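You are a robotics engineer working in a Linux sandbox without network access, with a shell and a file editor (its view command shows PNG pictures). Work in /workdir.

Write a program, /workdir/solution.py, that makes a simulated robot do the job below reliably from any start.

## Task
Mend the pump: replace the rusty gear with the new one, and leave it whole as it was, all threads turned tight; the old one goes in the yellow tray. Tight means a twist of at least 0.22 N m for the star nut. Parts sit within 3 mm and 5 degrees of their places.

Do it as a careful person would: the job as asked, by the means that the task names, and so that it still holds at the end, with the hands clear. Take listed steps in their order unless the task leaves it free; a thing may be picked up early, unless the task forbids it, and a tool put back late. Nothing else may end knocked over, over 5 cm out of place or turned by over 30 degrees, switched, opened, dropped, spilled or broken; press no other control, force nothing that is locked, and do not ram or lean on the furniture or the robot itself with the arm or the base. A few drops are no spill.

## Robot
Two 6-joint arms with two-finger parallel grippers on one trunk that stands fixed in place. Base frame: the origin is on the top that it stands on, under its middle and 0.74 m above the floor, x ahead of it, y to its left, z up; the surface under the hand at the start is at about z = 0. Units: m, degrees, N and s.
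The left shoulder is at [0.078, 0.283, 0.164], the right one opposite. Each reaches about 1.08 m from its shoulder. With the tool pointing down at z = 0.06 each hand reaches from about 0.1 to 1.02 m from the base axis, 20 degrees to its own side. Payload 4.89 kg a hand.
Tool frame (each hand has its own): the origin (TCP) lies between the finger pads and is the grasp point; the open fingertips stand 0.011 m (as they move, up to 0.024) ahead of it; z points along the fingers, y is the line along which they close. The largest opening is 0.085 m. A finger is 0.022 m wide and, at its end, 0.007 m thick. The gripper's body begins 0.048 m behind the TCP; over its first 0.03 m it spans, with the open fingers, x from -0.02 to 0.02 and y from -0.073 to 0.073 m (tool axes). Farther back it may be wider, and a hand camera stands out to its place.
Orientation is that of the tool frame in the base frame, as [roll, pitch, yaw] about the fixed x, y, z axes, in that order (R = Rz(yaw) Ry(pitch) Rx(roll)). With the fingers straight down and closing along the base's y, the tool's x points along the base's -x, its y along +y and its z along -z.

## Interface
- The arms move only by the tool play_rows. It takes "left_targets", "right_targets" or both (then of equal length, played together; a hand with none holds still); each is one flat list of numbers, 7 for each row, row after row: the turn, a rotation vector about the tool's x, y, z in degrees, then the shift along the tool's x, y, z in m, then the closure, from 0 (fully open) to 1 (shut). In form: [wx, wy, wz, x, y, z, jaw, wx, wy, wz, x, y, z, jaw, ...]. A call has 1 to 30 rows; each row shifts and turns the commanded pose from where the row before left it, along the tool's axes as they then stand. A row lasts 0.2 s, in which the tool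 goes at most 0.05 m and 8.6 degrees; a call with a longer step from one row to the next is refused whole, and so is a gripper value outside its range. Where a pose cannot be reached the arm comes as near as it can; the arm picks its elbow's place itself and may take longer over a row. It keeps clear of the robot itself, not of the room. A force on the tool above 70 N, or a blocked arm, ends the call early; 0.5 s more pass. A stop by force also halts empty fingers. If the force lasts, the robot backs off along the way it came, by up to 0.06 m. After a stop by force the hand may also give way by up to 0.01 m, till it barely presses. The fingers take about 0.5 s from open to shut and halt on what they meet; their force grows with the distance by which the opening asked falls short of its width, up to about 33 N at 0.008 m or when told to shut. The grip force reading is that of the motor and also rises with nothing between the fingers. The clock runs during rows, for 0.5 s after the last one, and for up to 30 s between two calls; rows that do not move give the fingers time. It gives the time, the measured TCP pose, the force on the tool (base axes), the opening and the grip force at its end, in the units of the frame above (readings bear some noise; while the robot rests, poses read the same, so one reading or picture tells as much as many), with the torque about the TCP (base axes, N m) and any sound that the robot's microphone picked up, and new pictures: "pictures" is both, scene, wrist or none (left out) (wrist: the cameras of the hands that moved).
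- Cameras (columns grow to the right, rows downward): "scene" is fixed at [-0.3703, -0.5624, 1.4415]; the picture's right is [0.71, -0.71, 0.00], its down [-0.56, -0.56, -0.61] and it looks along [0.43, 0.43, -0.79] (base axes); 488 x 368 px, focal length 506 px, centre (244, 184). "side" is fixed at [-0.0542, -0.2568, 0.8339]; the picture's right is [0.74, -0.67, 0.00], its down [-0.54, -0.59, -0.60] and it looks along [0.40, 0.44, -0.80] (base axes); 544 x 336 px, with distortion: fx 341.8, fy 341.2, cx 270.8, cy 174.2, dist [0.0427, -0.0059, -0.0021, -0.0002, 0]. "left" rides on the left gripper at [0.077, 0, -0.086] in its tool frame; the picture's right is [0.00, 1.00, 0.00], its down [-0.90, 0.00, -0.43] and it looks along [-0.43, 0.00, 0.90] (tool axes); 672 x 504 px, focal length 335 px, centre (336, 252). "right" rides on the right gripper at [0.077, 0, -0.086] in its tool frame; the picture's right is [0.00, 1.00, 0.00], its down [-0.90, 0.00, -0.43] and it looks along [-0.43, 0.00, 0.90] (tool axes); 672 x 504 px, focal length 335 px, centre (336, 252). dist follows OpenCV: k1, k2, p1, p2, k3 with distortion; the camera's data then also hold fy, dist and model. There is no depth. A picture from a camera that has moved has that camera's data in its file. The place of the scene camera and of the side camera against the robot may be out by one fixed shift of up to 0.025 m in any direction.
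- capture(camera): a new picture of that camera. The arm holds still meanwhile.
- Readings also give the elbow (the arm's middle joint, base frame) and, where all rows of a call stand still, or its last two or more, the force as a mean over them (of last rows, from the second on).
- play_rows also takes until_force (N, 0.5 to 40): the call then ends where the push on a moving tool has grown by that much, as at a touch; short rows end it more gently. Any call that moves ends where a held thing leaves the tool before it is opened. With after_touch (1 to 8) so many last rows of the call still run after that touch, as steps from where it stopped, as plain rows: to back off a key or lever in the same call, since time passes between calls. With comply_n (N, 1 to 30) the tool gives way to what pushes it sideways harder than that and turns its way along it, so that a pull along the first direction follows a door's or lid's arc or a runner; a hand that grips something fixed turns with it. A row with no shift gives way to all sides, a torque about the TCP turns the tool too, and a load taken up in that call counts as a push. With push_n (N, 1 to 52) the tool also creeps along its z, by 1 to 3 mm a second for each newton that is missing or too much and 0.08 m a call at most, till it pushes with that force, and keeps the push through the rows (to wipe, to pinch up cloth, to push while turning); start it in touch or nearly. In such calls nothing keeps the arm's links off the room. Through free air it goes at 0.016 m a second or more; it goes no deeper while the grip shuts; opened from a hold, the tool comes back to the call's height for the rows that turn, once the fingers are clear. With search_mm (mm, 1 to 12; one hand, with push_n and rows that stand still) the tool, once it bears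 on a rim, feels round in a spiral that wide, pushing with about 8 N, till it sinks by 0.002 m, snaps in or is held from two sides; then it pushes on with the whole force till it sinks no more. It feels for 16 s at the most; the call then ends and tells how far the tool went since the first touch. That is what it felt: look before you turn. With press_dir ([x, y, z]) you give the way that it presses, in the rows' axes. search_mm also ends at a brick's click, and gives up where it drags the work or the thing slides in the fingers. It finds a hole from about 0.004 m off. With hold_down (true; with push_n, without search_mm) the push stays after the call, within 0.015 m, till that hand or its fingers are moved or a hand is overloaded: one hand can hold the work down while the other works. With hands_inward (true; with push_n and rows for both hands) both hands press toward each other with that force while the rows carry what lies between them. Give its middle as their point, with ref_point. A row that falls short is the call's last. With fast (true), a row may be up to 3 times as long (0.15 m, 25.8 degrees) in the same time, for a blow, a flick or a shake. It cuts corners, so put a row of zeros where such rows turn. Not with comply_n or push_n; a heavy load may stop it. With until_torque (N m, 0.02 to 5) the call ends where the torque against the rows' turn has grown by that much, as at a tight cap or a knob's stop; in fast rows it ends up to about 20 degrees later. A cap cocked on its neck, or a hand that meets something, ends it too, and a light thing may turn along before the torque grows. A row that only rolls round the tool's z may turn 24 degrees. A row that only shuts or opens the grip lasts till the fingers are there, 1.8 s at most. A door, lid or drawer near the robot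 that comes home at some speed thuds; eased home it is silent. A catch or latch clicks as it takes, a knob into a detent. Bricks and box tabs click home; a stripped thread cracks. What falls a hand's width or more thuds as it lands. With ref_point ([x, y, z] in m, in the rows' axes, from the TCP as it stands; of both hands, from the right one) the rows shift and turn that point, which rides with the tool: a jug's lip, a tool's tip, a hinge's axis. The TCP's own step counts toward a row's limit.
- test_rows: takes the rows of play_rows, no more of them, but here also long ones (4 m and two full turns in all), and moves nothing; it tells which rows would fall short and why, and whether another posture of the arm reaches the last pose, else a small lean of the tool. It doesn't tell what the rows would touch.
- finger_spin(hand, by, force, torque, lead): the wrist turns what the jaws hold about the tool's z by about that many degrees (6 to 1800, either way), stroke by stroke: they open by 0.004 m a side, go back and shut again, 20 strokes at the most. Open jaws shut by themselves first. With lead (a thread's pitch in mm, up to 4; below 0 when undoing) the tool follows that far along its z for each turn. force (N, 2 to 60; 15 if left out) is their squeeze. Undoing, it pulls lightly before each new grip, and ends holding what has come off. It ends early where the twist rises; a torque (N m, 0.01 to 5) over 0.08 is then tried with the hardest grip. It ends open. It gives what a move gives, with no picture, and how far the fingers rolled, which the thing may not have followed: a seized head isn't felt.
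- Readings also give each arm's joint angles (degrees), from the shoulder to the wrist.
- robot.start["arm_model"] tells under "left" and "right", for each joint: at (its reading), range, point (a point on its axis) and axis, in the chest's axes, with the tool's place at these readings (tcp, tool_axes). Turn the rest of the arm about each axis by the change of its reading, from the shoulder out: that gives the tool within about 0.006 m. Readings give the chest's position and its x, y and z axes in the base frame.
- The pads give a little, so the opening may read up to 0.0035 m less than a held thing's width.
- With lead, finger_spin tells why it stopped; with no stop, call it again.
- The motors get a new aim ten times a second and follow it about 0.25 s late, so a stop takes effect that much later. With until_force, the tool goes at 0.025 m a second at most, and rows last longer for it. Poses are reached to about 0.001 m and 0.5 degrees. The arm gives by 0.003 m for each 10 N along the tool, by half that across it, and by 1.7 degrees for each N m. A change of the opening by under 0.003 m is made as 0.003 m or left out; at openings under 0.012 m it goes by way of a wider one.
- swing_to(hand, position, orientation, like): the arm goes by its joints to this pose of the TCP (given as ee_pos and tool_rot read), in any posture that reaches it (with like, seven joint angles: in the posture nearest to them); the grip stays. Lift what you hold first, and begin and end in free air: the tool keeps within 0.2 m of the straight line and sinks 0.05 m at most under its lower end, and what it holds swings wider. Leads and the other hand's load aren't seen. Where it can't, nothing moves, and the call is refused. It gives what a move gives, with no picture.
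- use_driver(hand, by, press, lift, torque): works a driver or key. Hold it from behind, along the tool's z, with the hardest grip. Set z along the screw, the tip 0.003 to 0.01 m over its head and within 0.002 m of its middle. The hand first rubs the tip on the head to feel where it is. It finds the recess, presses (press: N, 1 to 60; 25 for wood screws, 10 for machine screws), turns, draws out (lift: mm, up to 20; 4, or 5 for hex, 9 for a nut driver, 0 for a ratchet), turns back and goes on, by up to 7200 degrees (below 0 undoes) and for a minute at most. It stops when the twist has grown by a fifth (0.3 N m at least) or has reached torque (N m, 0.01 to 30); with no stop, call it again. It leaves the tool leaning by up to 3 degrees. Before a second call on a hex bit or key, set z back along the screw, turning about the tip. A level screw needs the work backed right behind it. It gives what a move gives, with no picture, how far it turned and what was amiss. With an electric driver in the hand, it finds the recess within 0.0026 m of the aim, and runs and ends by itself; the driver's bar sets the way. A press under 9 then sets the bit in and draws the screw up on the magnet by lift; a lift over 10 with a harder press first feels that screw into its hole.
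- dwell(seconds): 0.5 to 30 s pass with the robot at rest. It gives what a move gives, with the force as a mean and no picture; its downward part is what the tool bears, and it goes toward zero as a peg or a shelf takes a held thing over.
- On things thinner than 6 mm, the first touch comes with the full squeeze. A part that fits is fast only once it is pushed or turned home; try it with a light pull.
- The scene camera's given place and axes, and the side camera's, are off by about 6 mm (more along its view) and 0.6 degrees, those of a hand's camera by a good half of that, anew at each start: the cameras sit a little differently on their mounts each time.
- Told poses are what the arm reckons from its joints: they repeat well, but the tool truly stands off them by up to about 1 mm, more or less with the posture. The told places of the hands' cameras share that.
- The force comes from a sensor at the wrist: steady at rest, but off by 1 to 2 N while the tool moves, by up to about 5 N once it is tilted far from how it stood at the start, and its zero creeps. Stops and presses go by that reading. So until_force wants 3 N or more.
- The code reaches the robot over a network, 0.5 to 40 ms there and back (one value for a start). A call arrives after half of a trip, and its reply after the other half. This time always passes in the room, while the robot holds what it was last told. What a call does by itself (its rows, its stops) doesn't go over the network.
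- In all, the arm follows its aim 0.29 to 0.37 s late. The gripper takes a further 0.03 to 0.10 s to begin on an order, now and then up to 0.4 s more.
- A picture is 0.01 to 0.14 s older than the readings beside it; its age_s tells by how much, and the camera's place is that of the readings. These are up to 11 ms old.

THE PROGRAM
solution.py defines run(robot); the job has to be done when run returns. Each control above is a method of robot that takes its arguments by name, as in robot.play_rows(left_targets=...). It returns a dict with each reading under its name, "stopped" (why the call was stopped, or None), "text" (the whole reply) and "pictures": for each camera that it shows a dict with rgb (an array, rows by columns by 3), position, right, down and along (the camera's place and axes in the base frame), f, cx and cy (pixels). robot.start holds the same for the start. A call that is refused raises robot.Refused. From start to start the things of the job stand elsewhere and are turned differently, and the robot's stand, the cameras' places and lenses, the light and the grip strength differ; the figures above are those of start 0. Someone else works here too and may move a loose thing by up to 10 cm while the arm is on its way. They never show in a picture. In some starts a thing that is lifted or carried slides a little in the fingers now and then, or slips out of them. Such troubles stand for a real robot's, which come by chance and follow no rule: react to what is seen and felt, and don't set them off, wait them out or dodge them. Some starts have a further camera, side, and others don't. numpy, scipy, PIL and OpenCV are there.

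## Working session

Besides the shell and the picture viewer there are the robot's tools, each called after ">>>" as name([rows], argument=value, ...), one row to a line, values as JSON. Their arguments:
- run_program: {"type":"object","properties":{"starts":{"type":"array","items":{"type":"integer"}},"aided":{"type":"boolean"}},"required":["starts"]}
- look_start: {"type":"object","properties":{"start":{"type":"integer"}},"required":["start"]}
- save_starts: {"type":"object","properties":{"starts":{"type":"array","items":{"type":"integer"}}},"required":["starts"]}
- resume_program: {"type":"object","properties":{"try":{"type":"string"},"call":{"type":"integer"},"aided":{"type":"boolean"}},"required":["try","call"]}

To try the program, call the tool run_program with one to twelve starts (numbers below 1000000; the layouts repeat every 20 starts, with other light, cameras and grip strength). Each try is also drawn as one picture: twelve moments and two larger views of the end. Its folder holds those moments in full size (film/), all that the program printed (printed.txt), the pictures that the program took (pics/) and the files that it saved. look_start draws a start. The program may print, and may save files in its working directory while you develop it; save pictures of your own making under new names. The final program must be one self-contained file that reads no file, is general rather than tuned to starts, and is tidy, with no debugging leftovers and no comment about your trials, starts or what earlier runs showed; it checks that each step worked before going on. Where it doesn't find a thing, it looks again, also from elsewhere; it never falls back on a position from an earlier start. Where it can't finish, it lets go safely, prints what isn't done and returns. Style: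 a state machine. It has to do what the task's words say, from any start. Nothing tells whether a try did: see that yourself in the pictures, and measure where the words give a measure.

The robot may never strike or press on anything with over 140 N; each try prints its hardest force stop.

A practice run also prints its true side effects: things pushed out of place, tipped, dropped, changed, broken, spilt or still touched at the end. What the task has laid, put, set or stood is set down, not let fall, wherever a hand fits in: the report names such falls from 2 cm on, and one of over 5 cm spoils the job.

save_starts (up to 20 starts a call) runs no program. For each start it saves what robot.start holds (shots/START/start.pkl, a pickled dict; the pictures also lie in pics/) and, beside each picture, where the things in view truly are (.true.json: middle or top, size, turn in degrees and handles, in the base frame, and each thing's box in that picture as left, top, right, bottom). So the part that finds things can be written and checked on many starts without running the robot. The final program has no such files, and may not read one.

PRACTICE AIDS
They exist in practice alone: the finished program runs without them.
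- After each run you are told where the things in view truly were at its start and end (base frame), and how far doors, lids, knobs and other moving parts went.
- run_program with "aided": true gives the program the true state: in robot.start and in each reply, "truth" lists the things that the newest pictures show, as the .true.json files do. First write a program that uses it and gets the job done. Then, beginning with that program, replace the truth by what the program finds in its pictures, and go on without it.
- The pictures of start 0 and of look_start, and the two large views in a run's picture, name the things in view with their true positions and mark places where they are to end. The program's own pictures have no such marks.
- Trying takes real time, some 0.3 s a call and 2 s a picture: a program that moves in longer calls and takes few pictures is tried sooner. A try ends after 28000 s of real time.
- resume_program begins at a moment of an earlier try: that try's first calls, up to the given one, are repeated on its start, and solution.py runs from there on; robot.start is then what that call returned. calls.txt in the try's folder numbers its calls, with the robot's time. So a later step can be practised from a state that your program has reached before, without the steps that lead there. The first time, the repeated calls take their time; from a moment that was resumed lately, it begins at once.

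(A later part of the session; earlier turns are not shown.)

View /workdir/v/m_scene0.png

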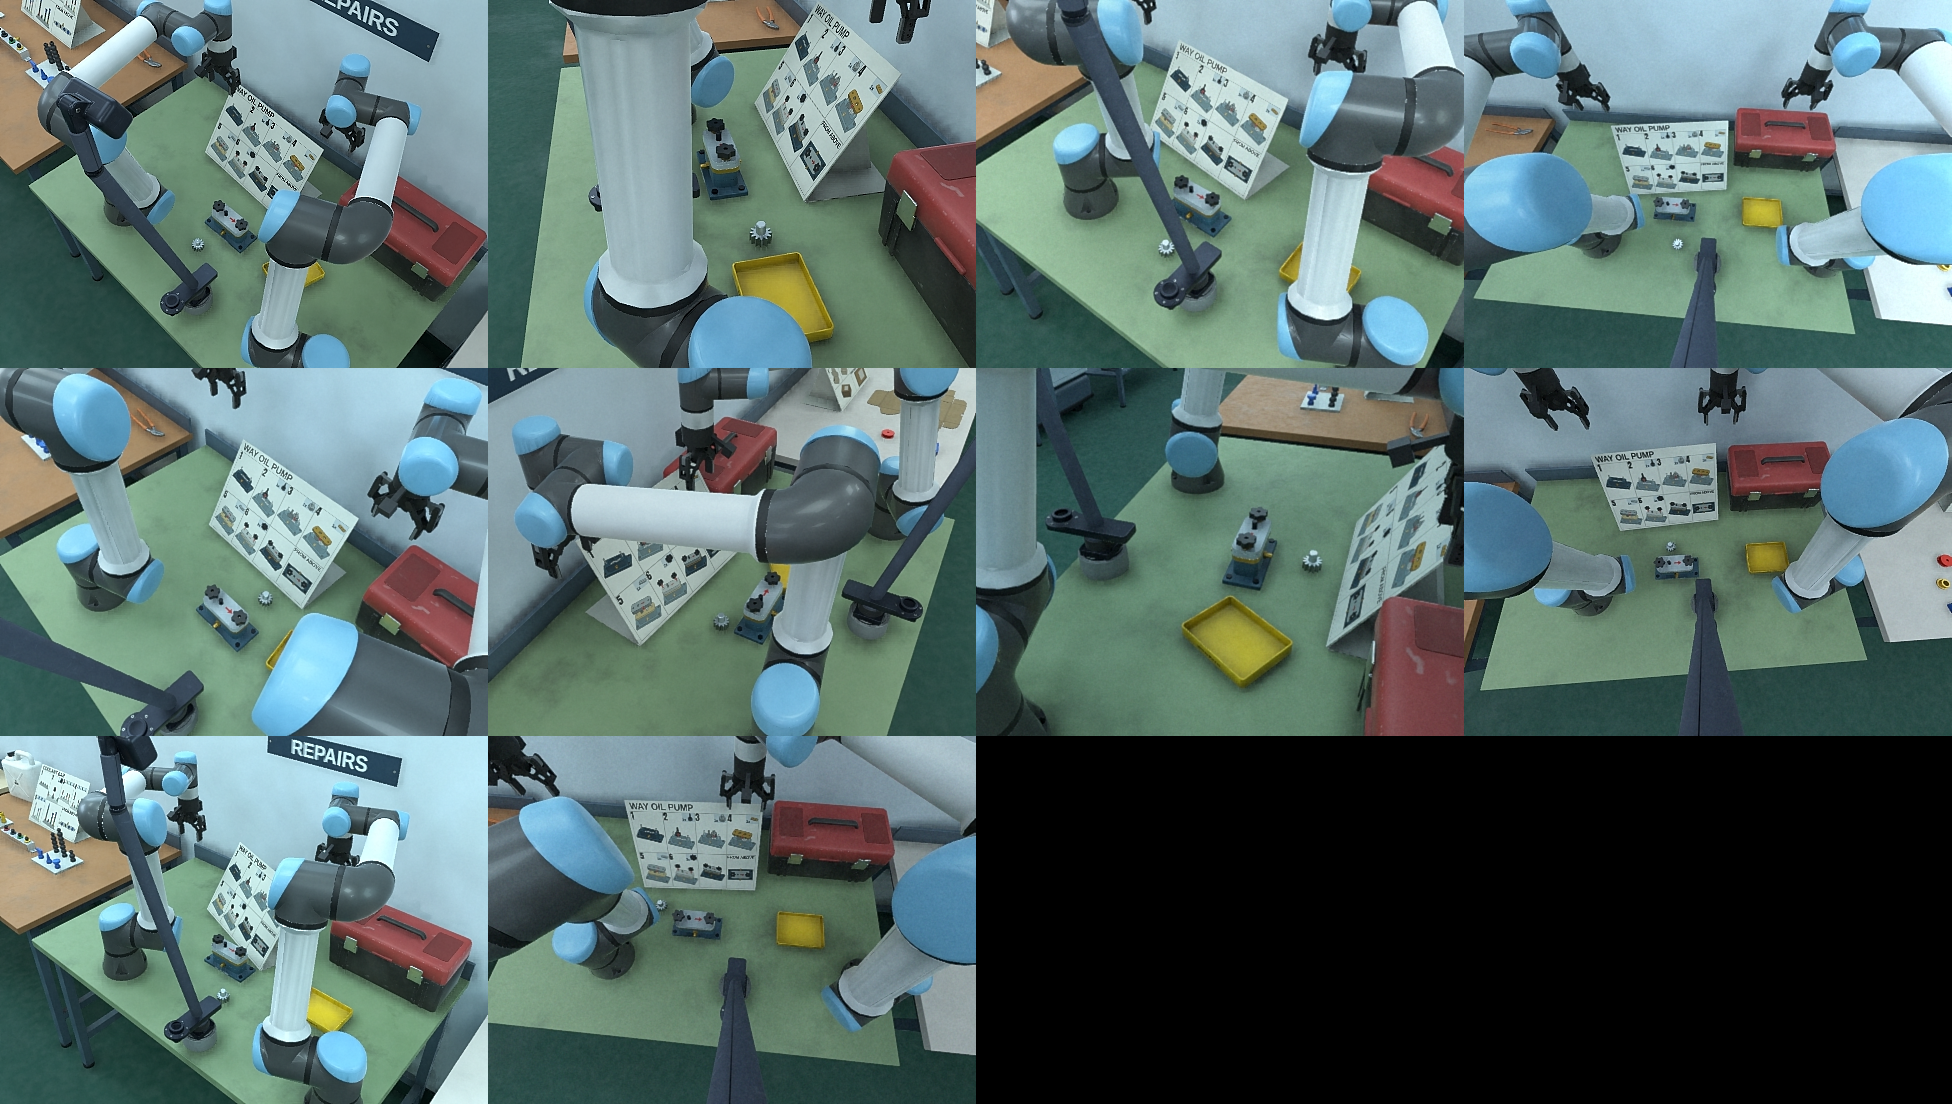

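View /workdir/v/m_side0.png

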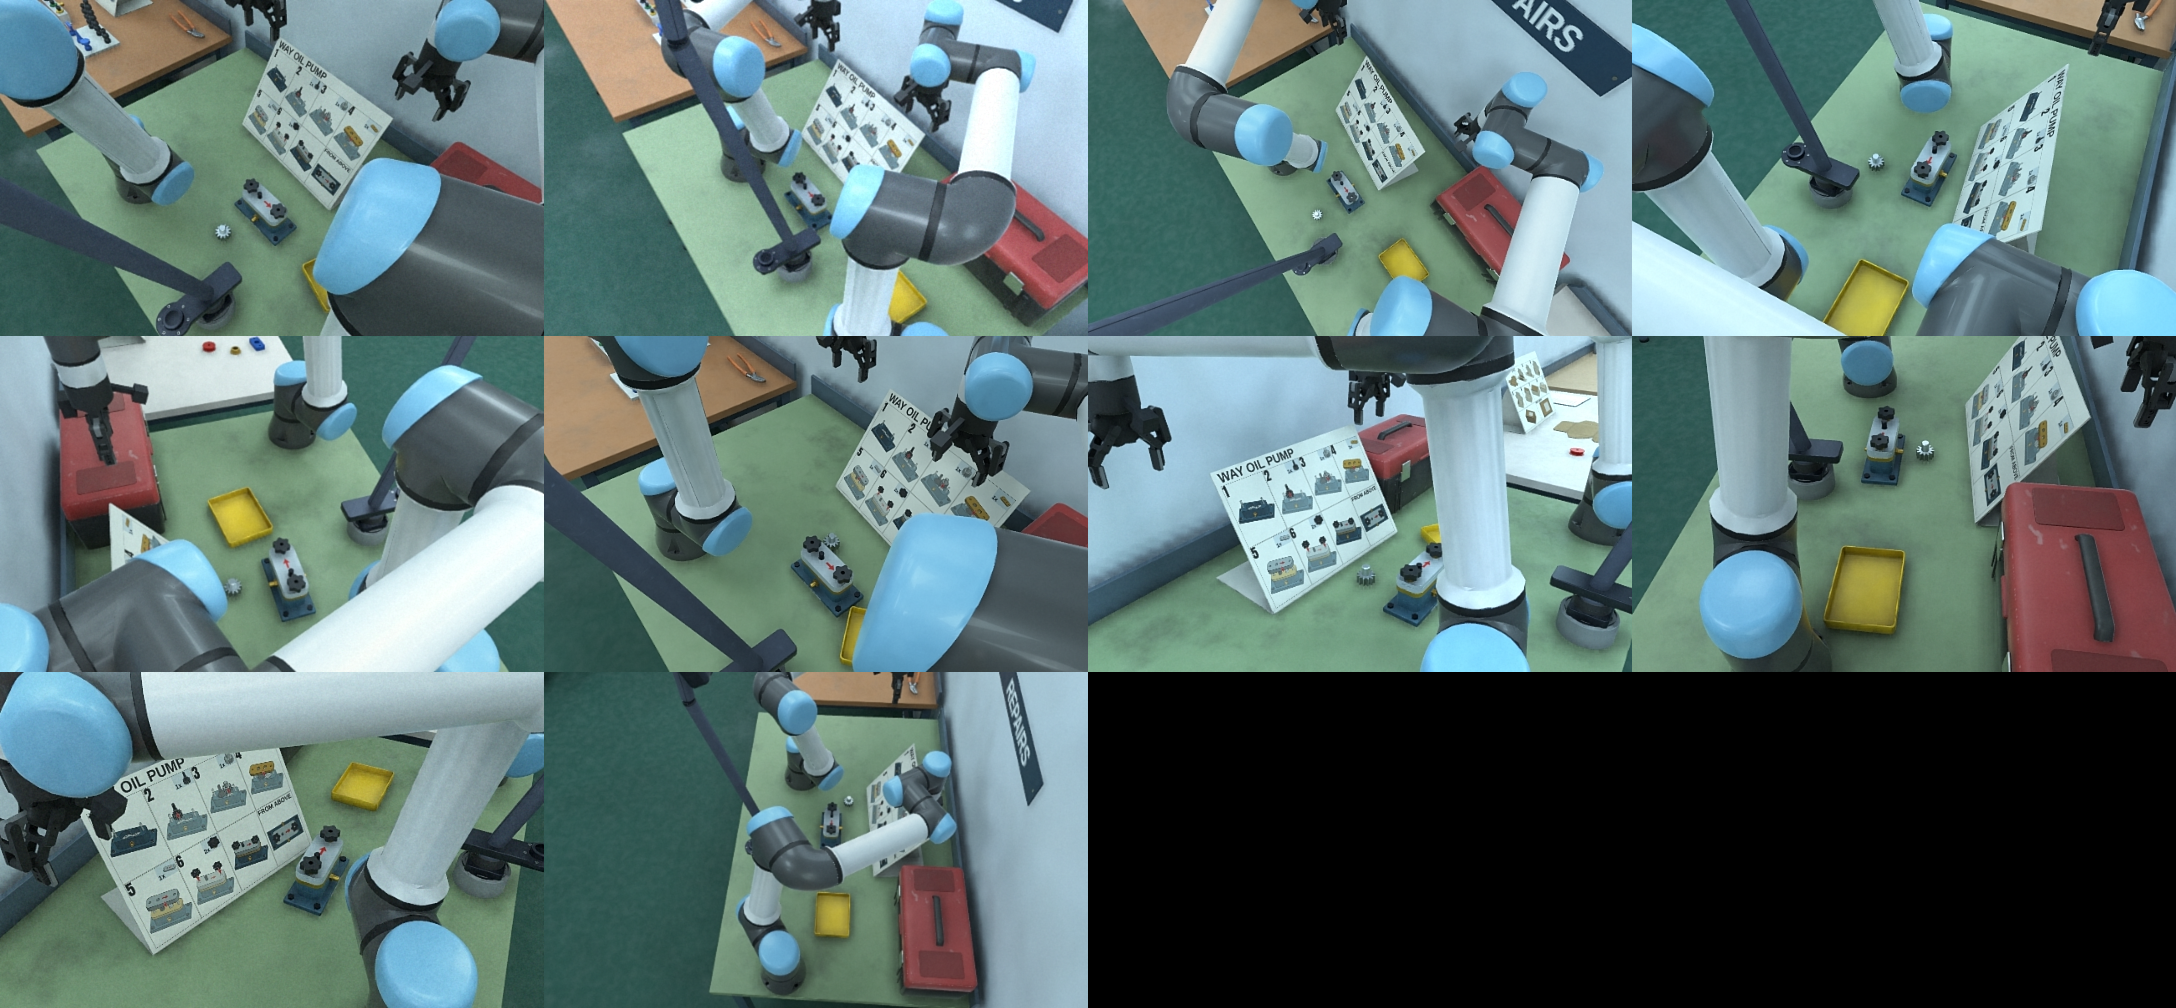

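```bash
cd /workdir; mkdir -p dev; cat > dev/lib0.py <<'EOF'
import numpy as np, math, pickle
from scipy.spatial.transform import Rotation as Rot
from PIL import Image
np.set_printoptions(precision=4, suppress=True, linewidth=160)

def rpy(a): return Rot.from_euler('xyz', a, degrees=True).as_matrix()
def down(yaw, tilt=0.0):
    """tool down; yaw = heading of the tool's -x (camera looks toward yaw); tilt>0 brings the camera's view to the vertical"""
    return Rot.from_euler('z', yaw, degrees=True).as_matrix() @ rpy([180, 0, 180]) @ Rot.from_euler('y', tilt, degrees=True).as_matrix()

class Arm:
    def __init__(s, robot, side):
        s.r, s.side = robot, side
        s.last = robot.start
        s.jaw = 0.0
        s.n = 0
    @property
    def p(s): return np.array(s.last[s.side + '_ee_pos'], float)
    @property
    def R(s): return rpy(s.last[s.side + '_tool_rot'])
    def rows(s, p, R, jaw=None, step=0.04, turn=8.0, p0=None, R0=None):
        p0 = s.p if p0 is None else p0; R0 = s.R if R0 is None else R0
        jaw = s.jaw if jaw is None else jaw
        w = Rot.from_matrix(R0.T @ R).as_rotvec(degrees=True)
        n = max(1, math.ceil(np.linalg.norm(p - p0) / step), math.ceil(np.linalg.norm(w) / turn))
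        out = []; Rk = R0
        for k in range(n):
            out.append([*(w / n), *(Rk.T @ (p - p0) / n), jaw])
            Rk = Rk @ Rot.from_rotvec(w / n, degrees=True).as_matrix()
        return out
    def play(s, rows, **kw):
        for i in range(0, len(rows), 30):
            s.last = s.r.play_rows(**{s.side + '_targets': [float(v) for r in rows[i:i + 30] for v in r]}, **kw)
            if s.last['stopped']: print('  stopped:', s.last['stopped']); break
        s.jaw = rows[-1][6]
        return s.last
    def go(s, p, R=None, jaw=None, step=0.04, **kw):
        p = np.array(p, float); R = s.R if R is None else R
        s.play(s.rows(p, R, jaw, step), **kw)
        e = s.p - p; a = np.linalg.norm(Rot.from_matrix(s.R.T @ R).as_rotvec(degrees=True))
        print(s.side, 'go', p, 'err mm', e * 1000, 'deg %.2f' % a, 'F', s.last[s.side + '_wrist_force'], 'w', s.last[s.side + '_gripper_width'], 'q', s.last[s.side + '_joint angles'])
        return s.last
    def snap(s, name):
        r = s.r.capture(camera=s.side)
        pic = r['pictures'][s.side]
        Image.fromarray(pic['rgb']).save(name + '.png')
        pickle.dump(dict(pic=pic, p=s.p, R=s.R, truth=r.get('truth')), open(name + '.pkl', 'wb'))
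        return pic
    def view(s, target, dist, yaw, tilt):
        R = down(yaw, tilt)
        along = R @ np.array([-0.43, 0, 0.903])
        cam = np.array(target) - dist * along
        return cam - R @ np.array([0.077, 0, -0.086]), R
EOF
cat dev/lib0.py > solution.py; cat >> solution.py <<'EOF'

def run(robot):
    print(robot.start.get('truth'))
    a = Arm(robot, 'right')
    a.go([a.p[0], a.p[1], 0.40])
    P = np.array([0.245, 0.1, 0.06])
    a.go(*a.view(P, 0.45, 0, 25.5)); a.snap('a0')
    r = robot.capture(camera='right'); print(r.keys()); print(r['text'])
    a.go(*a.view([0.48,0.195,0.14], 0.3, 0, -15)); a.snap('a1')
    a.go(*a.view(P, 0.30, 0, 25.5)); 
    a.go(*a.view(P, 0.20, 0, 25.5)); a.snap('a2')
    a.go([0.245,0.049,0.13], down(0)); a.snap('a3')
    a.go([0.245,0.049,0.2], down(0));
    a.go([0.245,0.0,0.2], down(90)); a.snap('a4')
    a.go(*a.view(P, 0.22, 90, -25)); a.snap('a5')
    a.go([0.2,0.05,0.25], down(90));
    a.go([0.128,0.132,0.18], down(90));
    a.go([0.128,0.132,0.14], down(90)); a.snap('a6')
    a.go([0.2,0.0,0.3], down(90));
    a.go([0.15,0.0,0.3], down(180)); a.snap('a7')
EOF
```

```text
(no output)
```

>>> run_program(starts=[0], aided=true)

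```text
start 0: the program ran to its end; ended at 27 s after 23 calls; force stops 0; side effects: none; picture: runs/002_start0/film.png
truly, at the start (base frame, m): drive gear middle [0.245, 0.118, 0.063], turned -90.0 degrees; new gear middle [0.128, 0.132, 0.02], turned -24.0 degrees; bearing plate middle [0.245, 0.1, 0.055], turned -90.0 degrees; pump cover middle [0.245, 0.1, 0.069], turned -90.0 degrees; star nut middle [0.245, 0.151, 0.089], turned -90.0 degrees; star nut middle [0.245, 0.049, 0.089], turned -90.0 degrees; repair tool box lid middle [0.589, -0.33, 0.167], turned to -0.0 degrees (shut 0.0, open 105.0); leaflet middle [0.499, 0.195, 0.133], turned -95.0 degrees; repair tool box middle [0.59, -0.33, 0.062], turned -90.0 degrees; worn parts tray middle [0.272, -0.151, 0.013], turned 163.0 degrees
truly, at the end (base frame, m): drive gear middle [0.245, 0.118, 0.063], turned -90.0 degrees; new gear middle [0.128, 0.132, 0.02], turned -24.0 degrees; bearing plate middle [0.245, 0.1, 0.055], turned -90.0 degrees; pump cover middle [0.245, 0.1, 0.069], turned -90.0 degrees; star nut middle [0.245, 0.151, 0.089], turned -90.0 degrees; star nut middle [0.245, 0.049, 0.089], turned -90.0 degrees; yellow tray top [0.272, -0.151, 0.004], turned 163.0 degrees; leaflet middle [0.499, 0.195, 0.133], turned -95.0 degrees; worn parts tray middle [0.272, -0.151, 0.013], turned 163.0 degrees
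truly, parts that move: repair tool box lid turns from 0 (shut) to 105 (open) degrees: -0 at the start, -0 to -0 on the way, -0 at the end
, -0.33, 0.125], 'now': -0.0, 'shut_open': [0.0, 105.0]}, {'name': 'leaflet', 'centre': [0.499, 0.195, 0.133], 'size': [0.42, 0.193, 0.265], 'yaw': -95.0, 'tilt': 0, 'foot_top_z': [0.0, 0.265]}, {'name': 'repair tool box', 'centre': [0.59, -0.33, 0.062], 'size': [0.4, 0.208, 0.123], 'yaw': -90.0, 'tilt': 0, 'foot_top_z': [0.0, 0.123]}, {'name': 'worn parts tray', 'centre': [0.272, -0.151, 0.013], 'size': [0.16, 0.12, 0.025], 'yaw': 163.0, 'tilt': 0, 'foot_top_z': [0.0, 0.025]}]
right go [ 0.5587 -0.0508  0.4   ] err mm [0.  0.2 0.2] deg 0.00 F [0.3, -0.4, -0.3] w 0.0853 q [24.1, 16.4, 0.0, 63.2, 79.7, 90.0, 24.0]
right go [0.2778 0.1    0.3993] err mm [-0.163  -0.9     0.1023] deg 0.36 F [1.4, -0.5, 0.3] w 0.0853 q [45.7, 15.9, 0.0, 62.7, 60.3, 72.4, 42.8]
dict_keys(['stopped', 'text', 'taken', 'truth', 'pictures'])
taken
right go [0.3819 0.195  0.3051] err mm [-0.7162  0.4    -0.6411] deg 0.64 F [-0.6, -0.2, -0.4] w 0.0853 q [55.4, 22.8, 0.0, 71.8, 103.0, 101.8, 54.9]
right go [0.2777 0.1    0.2493] err mm [ 0.6329 -0.3     0.4254] deg 0.34 F [1.2, -0.1, 0.7] w 0.0853 q [45.7, 15.9, 0.0, 84.7, 82.3, 72.4, 42.7]
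right go [0.2776 0.1    0.1493] err mm [ 0.0969 -0.3    -0.6592] deg 0.58 F [1.4, 0.0, 0.4] w 0.0853 q [45.5, 20.3, 0.0, 94.5, 95.8, 71.9, 42.2]
right go [0.245 0.049 0.13 ] err mm [0.5 0.7 0.1] deg 0.30 F [0.4, 0.4, -0.5] w 0.0853 q [53.1, 7.7, 0.0, 115.3, 123.3, 90.0, 53.2]
right go [0.245 0.049 0.2  ] err mm [-0.9 -0.5  0. ] deg 0.30 F [0.3, -0.1, 0.0] w 0.0853 q [53.1, 2.8, 0.0, 109.3, 112.3, 90.0, 53.3]
right go [0.245 0.    0.2  ] err mm [ 0.3  0.2 -0.6] deg 0.47 F [0.6, -0.2, 0.0] w 0.0853 q [49.3, -3.0, 0.0, 114.9, 111.4, 90.0, -40.9]
right go [0.245  0.0364 0.1547] err mm [0.     0.3632 0.8334] deg 0.28 F [0.5, -0.3, -0.6] w 0.0853 q [43.0, -3.5, 0.0, 131.8, 146.0, 72.2, -44.2]
right go [0.2  0.05 0.25] err mm [-0.4 -1.3 -0.4] deg 0.28 F [0.1, -0.3, -0.3] w 0.0853 q [57.6, -1.3, 0.0, 105.6, 104.5, 90.2, -32.6]
right go [0.128 0.132 0.18 ] err mm [0.1 0.9 0.4] deg 0.22 F [0.3, 0.0, -0.6] w 0.0853 q [69.0, 11.1, 0.0, 102.8, 114.1, 89.9, -21.1]
right go [0.128 0.132 0.14 ] err mm [-0.4  0.  -0.3] deg 0.28 F [0.4, -0.4, -0.1] w 0.0853 q [69.0, 13.6, 0.0, 106.3, 119.8, 89.8, -20.8]
right go [0.2 0.  0.3] err mm [-0.1 -0.1  0.6] deg 0.35 F [0.1, -0.3, -0.1] w 0.0853 q [53.8, -9.3, 0.0, 105.3, 96.0, 89.7, -36.0]
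right go [0.15 0.   0.3 ] err mm [ 0.8 -0.5 -0.6] deg 0.46 F [0.5, -0.5, -0.1] w 0.0853 q [59.8, -11.1, 0.0, 106.9, 95.9, 90.4, -120.4]
```

```bash
cd /workdir; ls runs/002_start0 runs/002_start0/*/; cat runs/002_start0/calls.txt | cut -c1-200 | head -30
```

```text
runs/002_start0:
a0.pkl
a0.png
a1.pkl
a1.png
a2.pkl
a2.png
a3.pkl
a3.png
a4.pkl
a4.png
a5.pkl
a5.png
a6.pkl
a6.png
a7.pkl
a7.png
calls.txt
film
film.png
pics
printed.txt
solution.py

runs/002_start0/film/:
00_0s.png
01_0s.png
02_6s.png
03_6s.png
04_11s.png
05_11s.png
06_18s.png
07_18s.png
08_24s.png
09_24s.png
10_27s.png
11_27s.png

runs/002_start0/pics/:
000_left.json
000_left.png
000_right.json
000_right.png
000_scene.json
000_scene.png
000_side.json
000_side.png
003_right.json
003_right.png
004_right.json
004_right.png
007_right.json
007_right.png
010_right.json
010_right.png
013_right.json
013_right.png
016_right.json
016_right.png
019_right.json
019_right.png
023_right.json
023_right.png
027_right.json
027_right.png
1 1.4 s play_rows
2 3.7 s play_rows
3 3.7 s capture
4 4.0 s capture
5 5.9 s play_rows
6 5.9 s capture
7 8.1 s play_rows
8 9.4 s play_rows
9 9.4 s capture
10 11.2 s play_rows
11 11.2 s capture
12 12.6 s play_rows
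13 15.8 s play_rows
14 15.8 s capture
15 17.6 s play_rows
16 17.6 s capture
17 19.5 s play_rows
18 21.0 s play_rows
19 22.1 s play_rows
20 22.1 s capture
21 24.3 s play_rows
22 27.4 s play_rows
23 27.4 s capture
```

View /workdir/runs/002_start0/film.png

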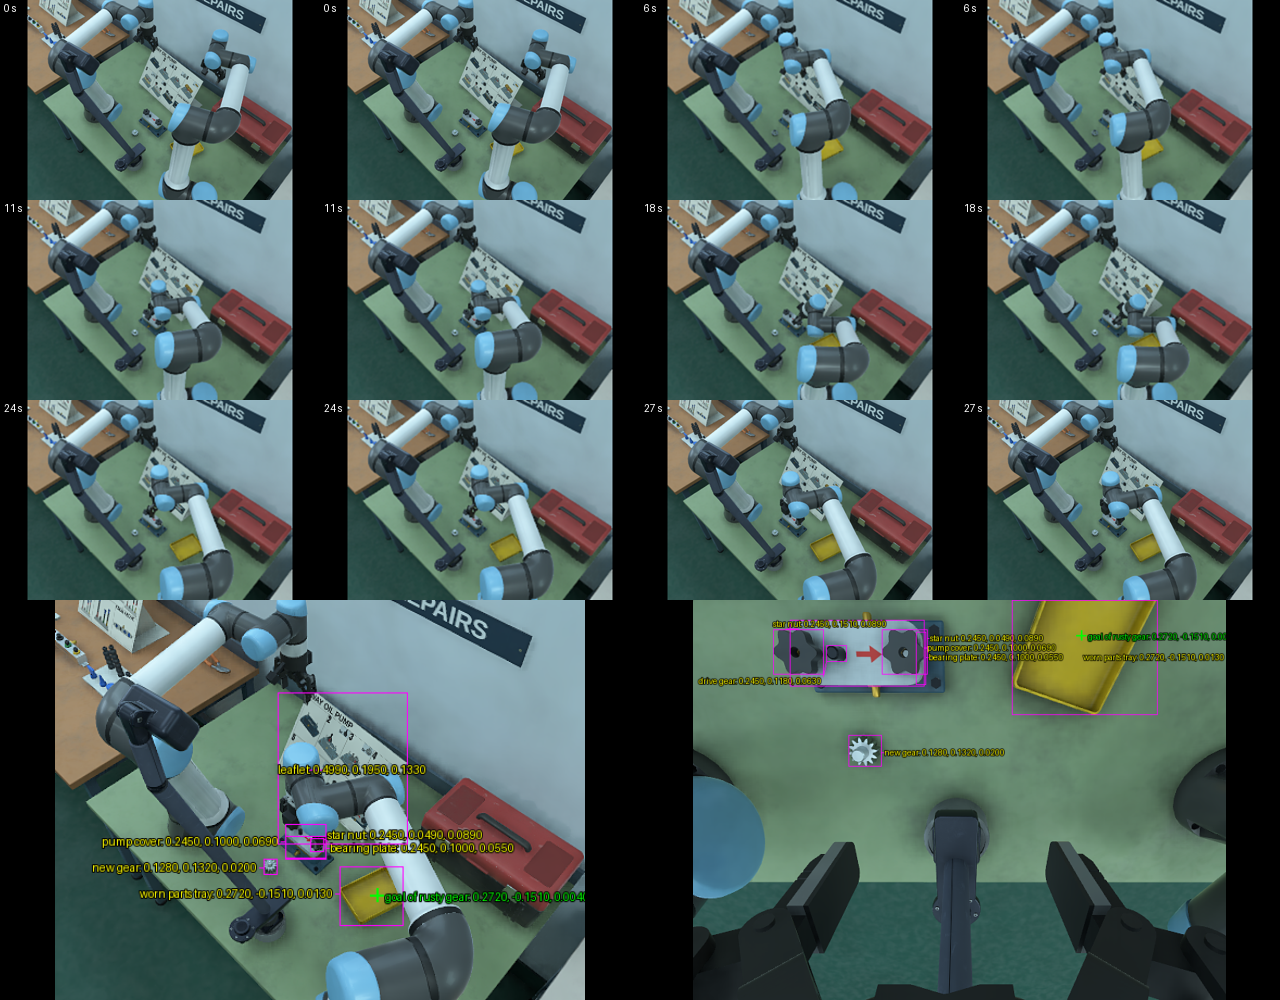

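```bash
cd /workdir; cat > dev/mont.py <<'EOF'
import sys
from PIL import Image, ImageDraw
out, cols = sys.argv[1], int(sys.argv[2]); sc = float(sys.argv[3])
ims = [Image.open(f).convert('RGB') for f in sys.argv[4:]]
ims = [i.resize((int(i.width*sc), int(i.height*sc)), Image.LANCZOS) for i in ims]
w = max(i.width for i in ims); h = max(i.height for i in ims)
M = Image.new('RGB', (w*cols, h*((len(ims)+cols-1)//cols)))
for k, im in enumerate(ims):
    ImageDraw.Draw(im).text((3,3), '/'.join(sys.argv[4+k].split('/')[-3:]).replace('pics/','').replace('runs/',''), fill=(255,255,0))
    M.paste(im, ((k%cols)*w, (k//cols)*h))
M.save(out)
EOF
R=runs/002_start0; python3 dev/mont.py v/m.png 2 1.3 $R/a0.png $R/a1.png $R/a2.png $R/a3.png;  python3 dev/mont.py v/m2.png 2 1.3 $R/a4.png $R/a5.png $R/a6.png $R/a7.png
```

```text
(no output)
```

View /workdir/v/m.png

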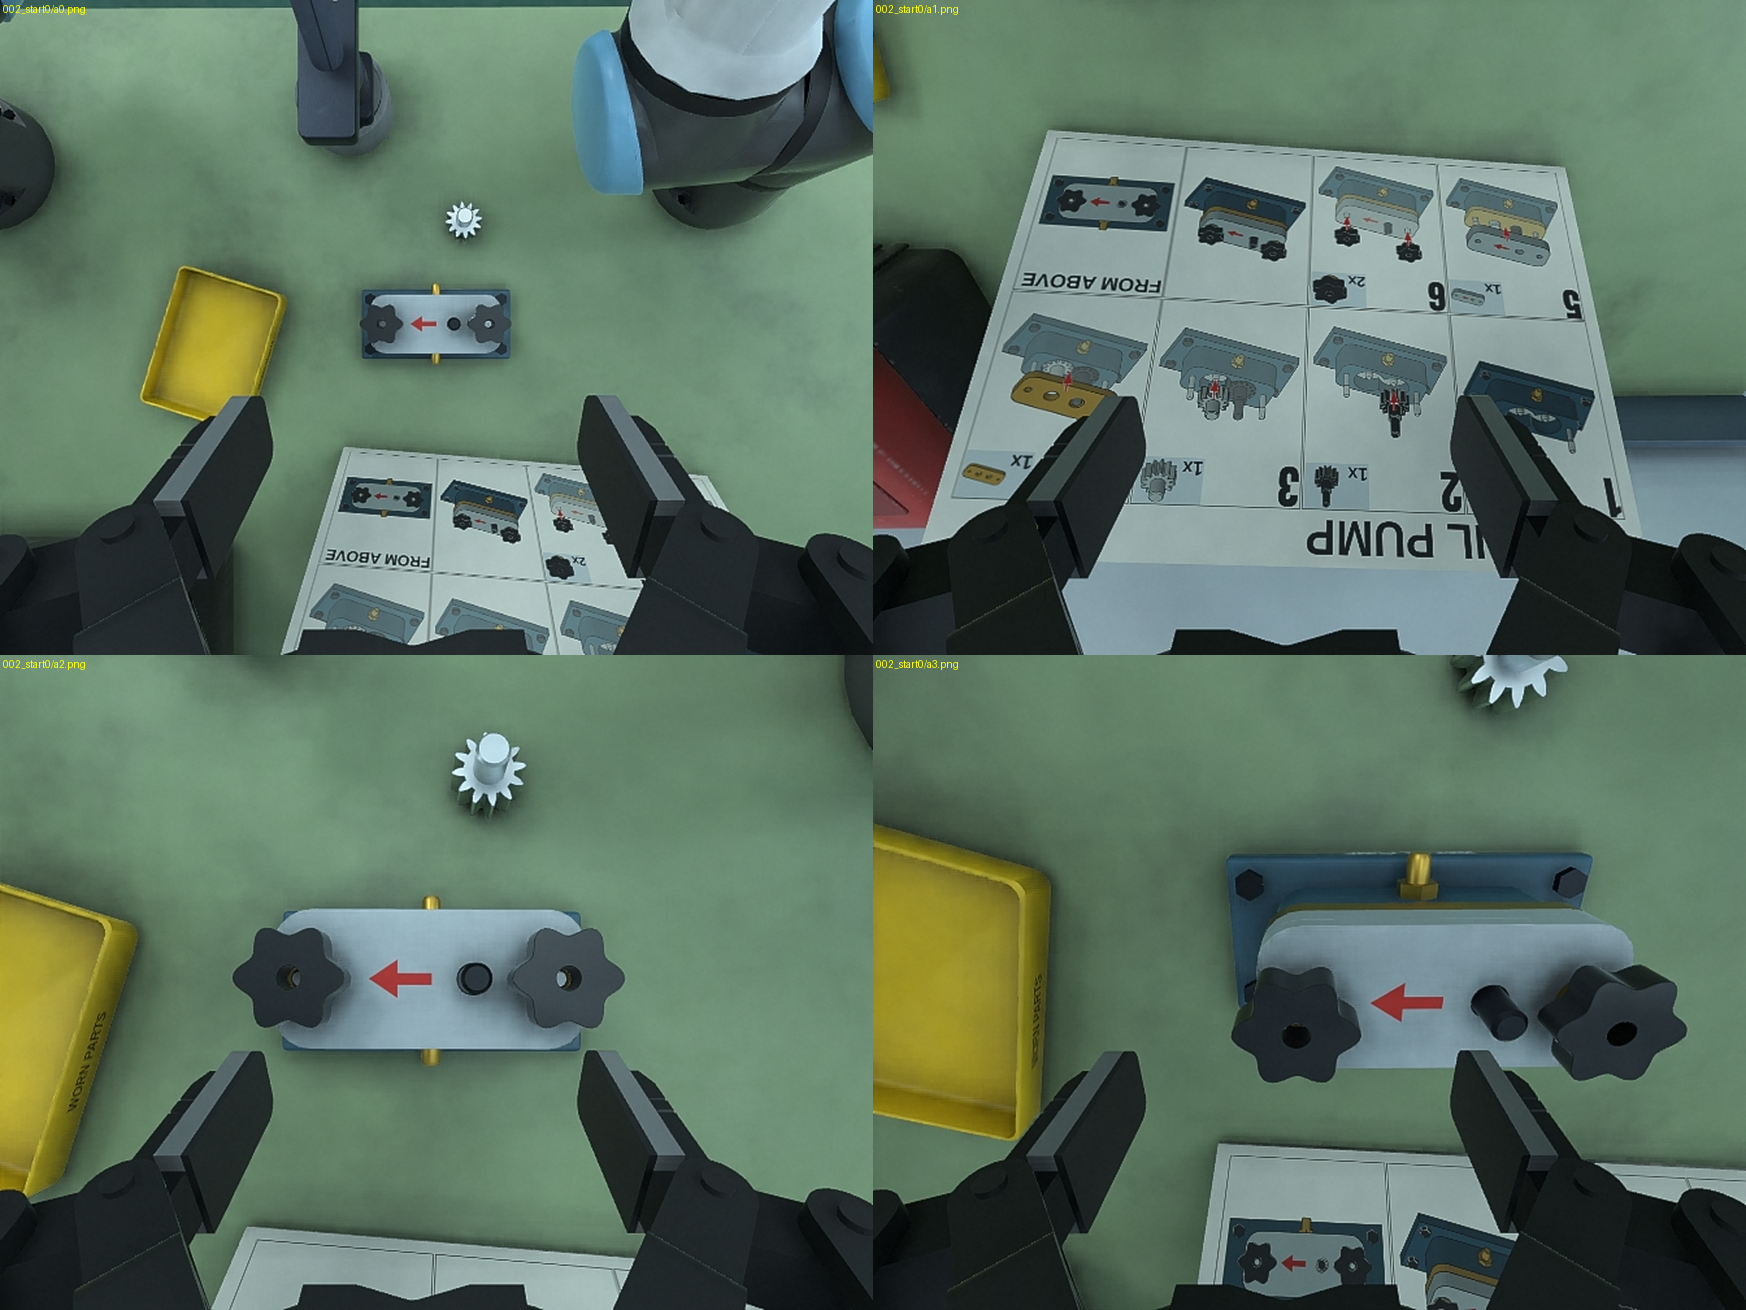

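View /workdir/v/m2.png

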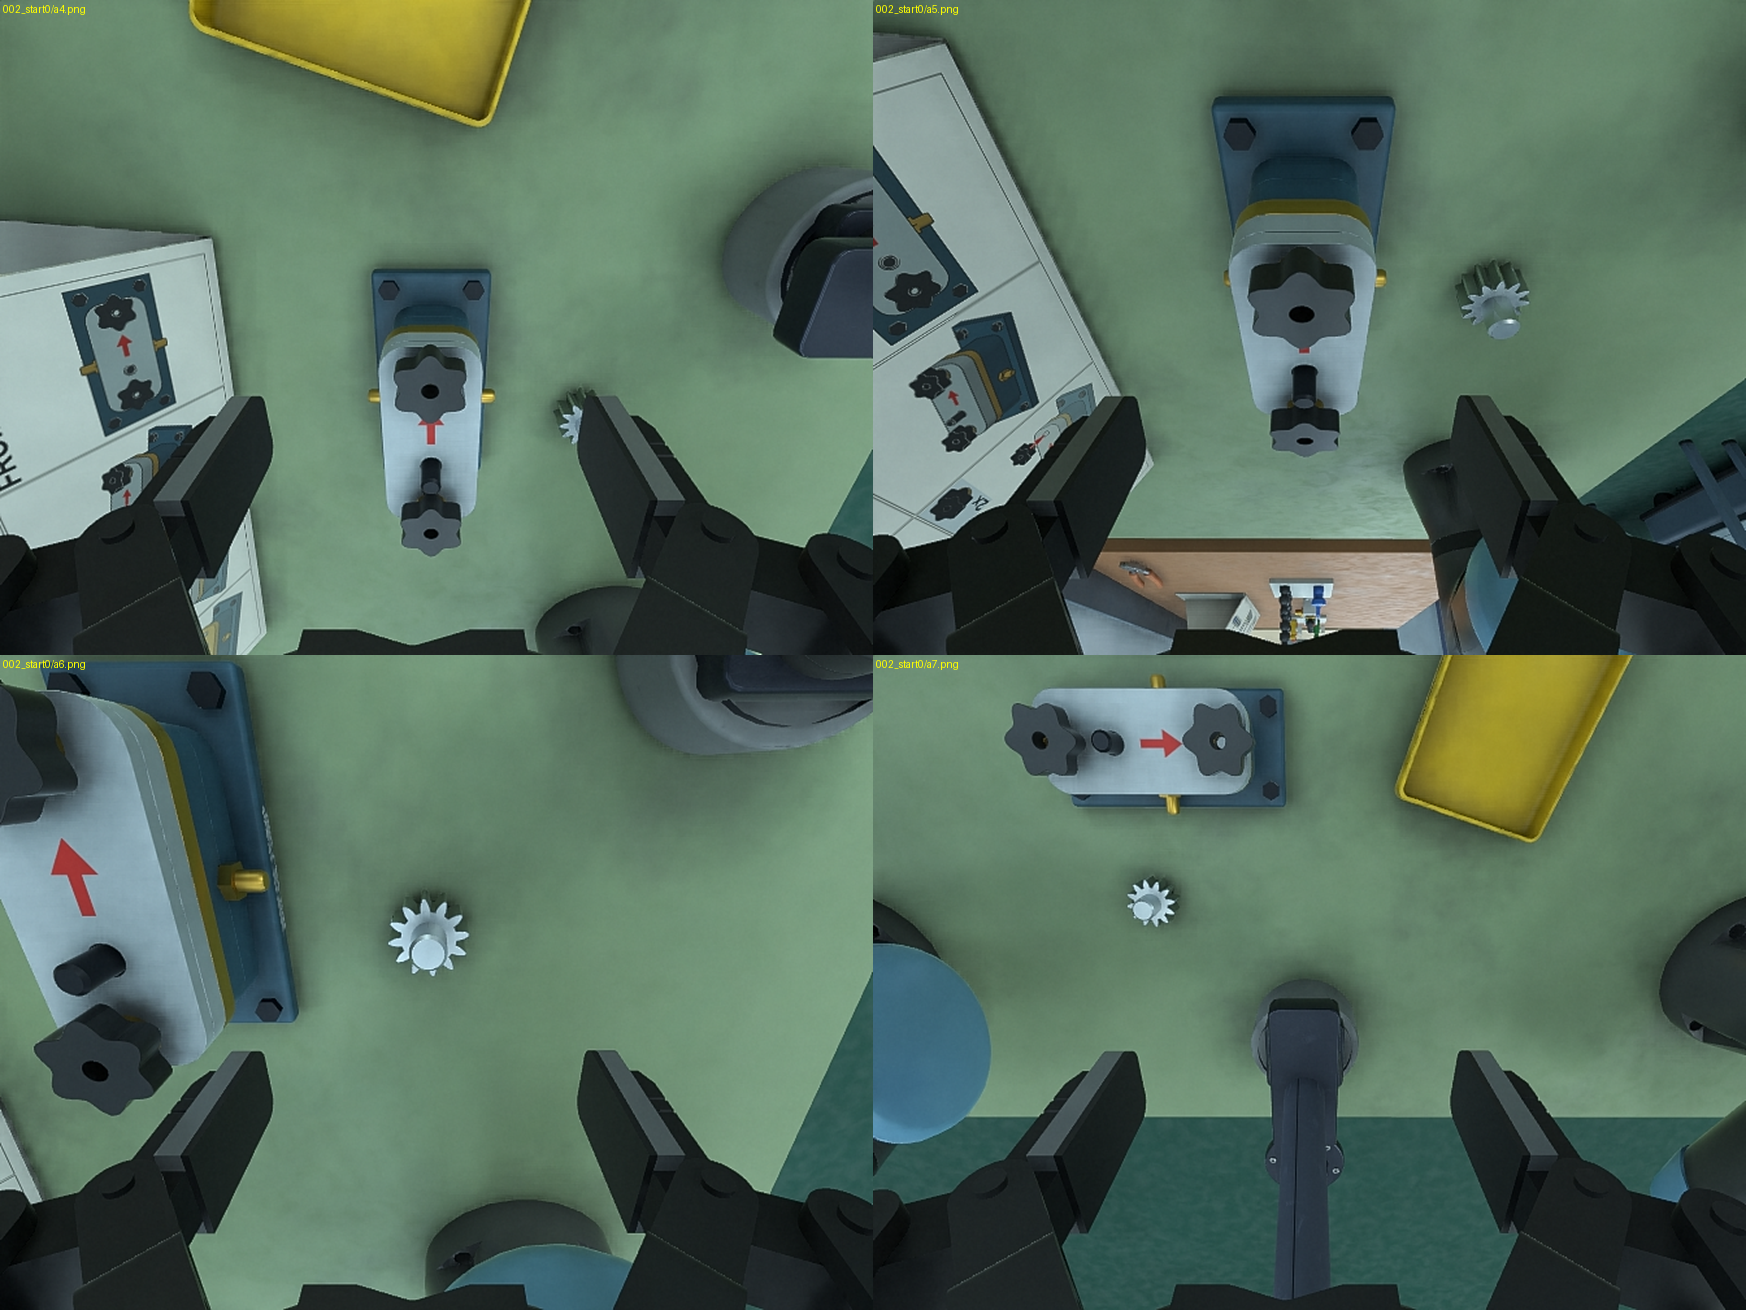

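```bash
cd /workdir; python3 -c "
from PIL import Image
im=Image.open('runs/002_start0/a1.png').rotate(180).crop((80,50,640,420)).resize((1680,1110),Image.LANCZOS); im.save('v/m.png')"
```

```text
(no output)
```

View /workdir/v/m.png

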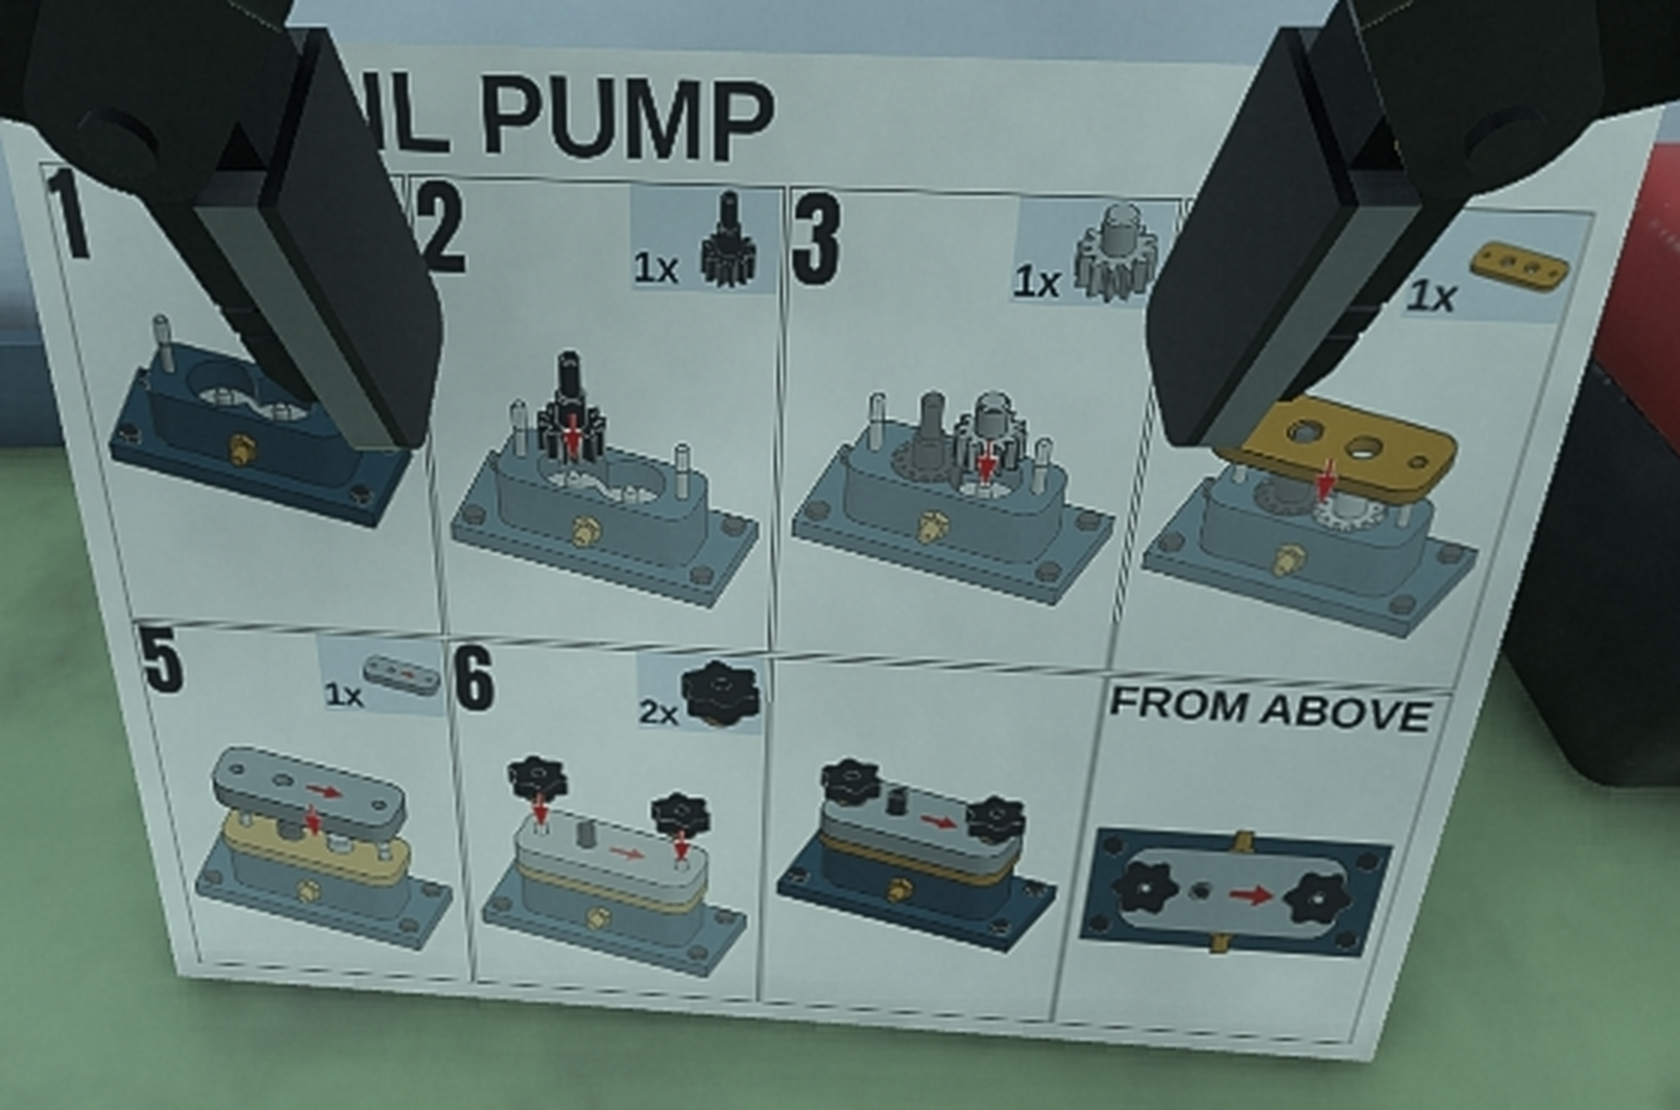

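```bash
cd /workdir; cat dev/lib0.py > solution.py; cat >> solution.py <<'EOF'

def T(r, name):
    return [(t.get('centre'), t.get('yaw'), t.get('tilt')) for t in r['truth'] if t['name']==name]
def run(robot):
    a = Arm(robot, 'right')
    a.go([a.p[0], a.p[1], 0.40])
    a.go([0.245,-0.03,0.35], down(90))
    q=[0.14,-0.07,0.06]
    a.go([0.14,-0.07,0.2], down(90))
    for k in range(4): a.go(q, down(90))
    a.play([[0,0,0,0,0,0,0]]*3); print(a.p, a.last['right_tool_rot'])
    a.play([[0,0,0,0,0,0,0]]*3); print(a.p, a.last['right_tool_rot'])
    for k in range(6):
        a.play([[0,0,0,0.0002,0,0,0]]); print('small', a.p, a.last['right_tool_rot'])
    for j in (0,0.3,0.55,0.8,1.0):
        a.go([0.14,-0.07,0.035], down(90), jaw=j)
        a.play([[0,0,0,0,0,0,j]]*3)
        a.play([[0,0,0,0,0,0.002,j]]*20, until_force=4)
        print('touch jaw',j,a.p,a.last['right_gripper_width'],a.last['right_wrist_force'])
        a.play([[0,0,0,0,0,0,j]]*3)
        print('   rest',j,a.p,a.last['right_gripper_width'],a.last['right_wrist_force'])
        a.go([0.14,-0.07,0.035], down(90))
    print(a.last['text'])
    a.go([0.14,-0.07,0.16], down(90), jaw=0.35)
    a.go([0.245,0.049,0.16], down(90)); a.snap('b0')
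    a.go([0.245,0.049,0.106], down(90)); a.go([0.245,0.049,0.106], down(90)); a.snap('b1')
    r = robot.finger_spin(hand='right', by=-360, lead=-1.5, force=30); a.last=r; print(r['text'], {k:v for k,v in r.items() if k not in('text','truth')})
    a.snap('b2'); print(T(robot.capture(camera='right'),'star nut'))
EOF
```

```text
(no output)
```

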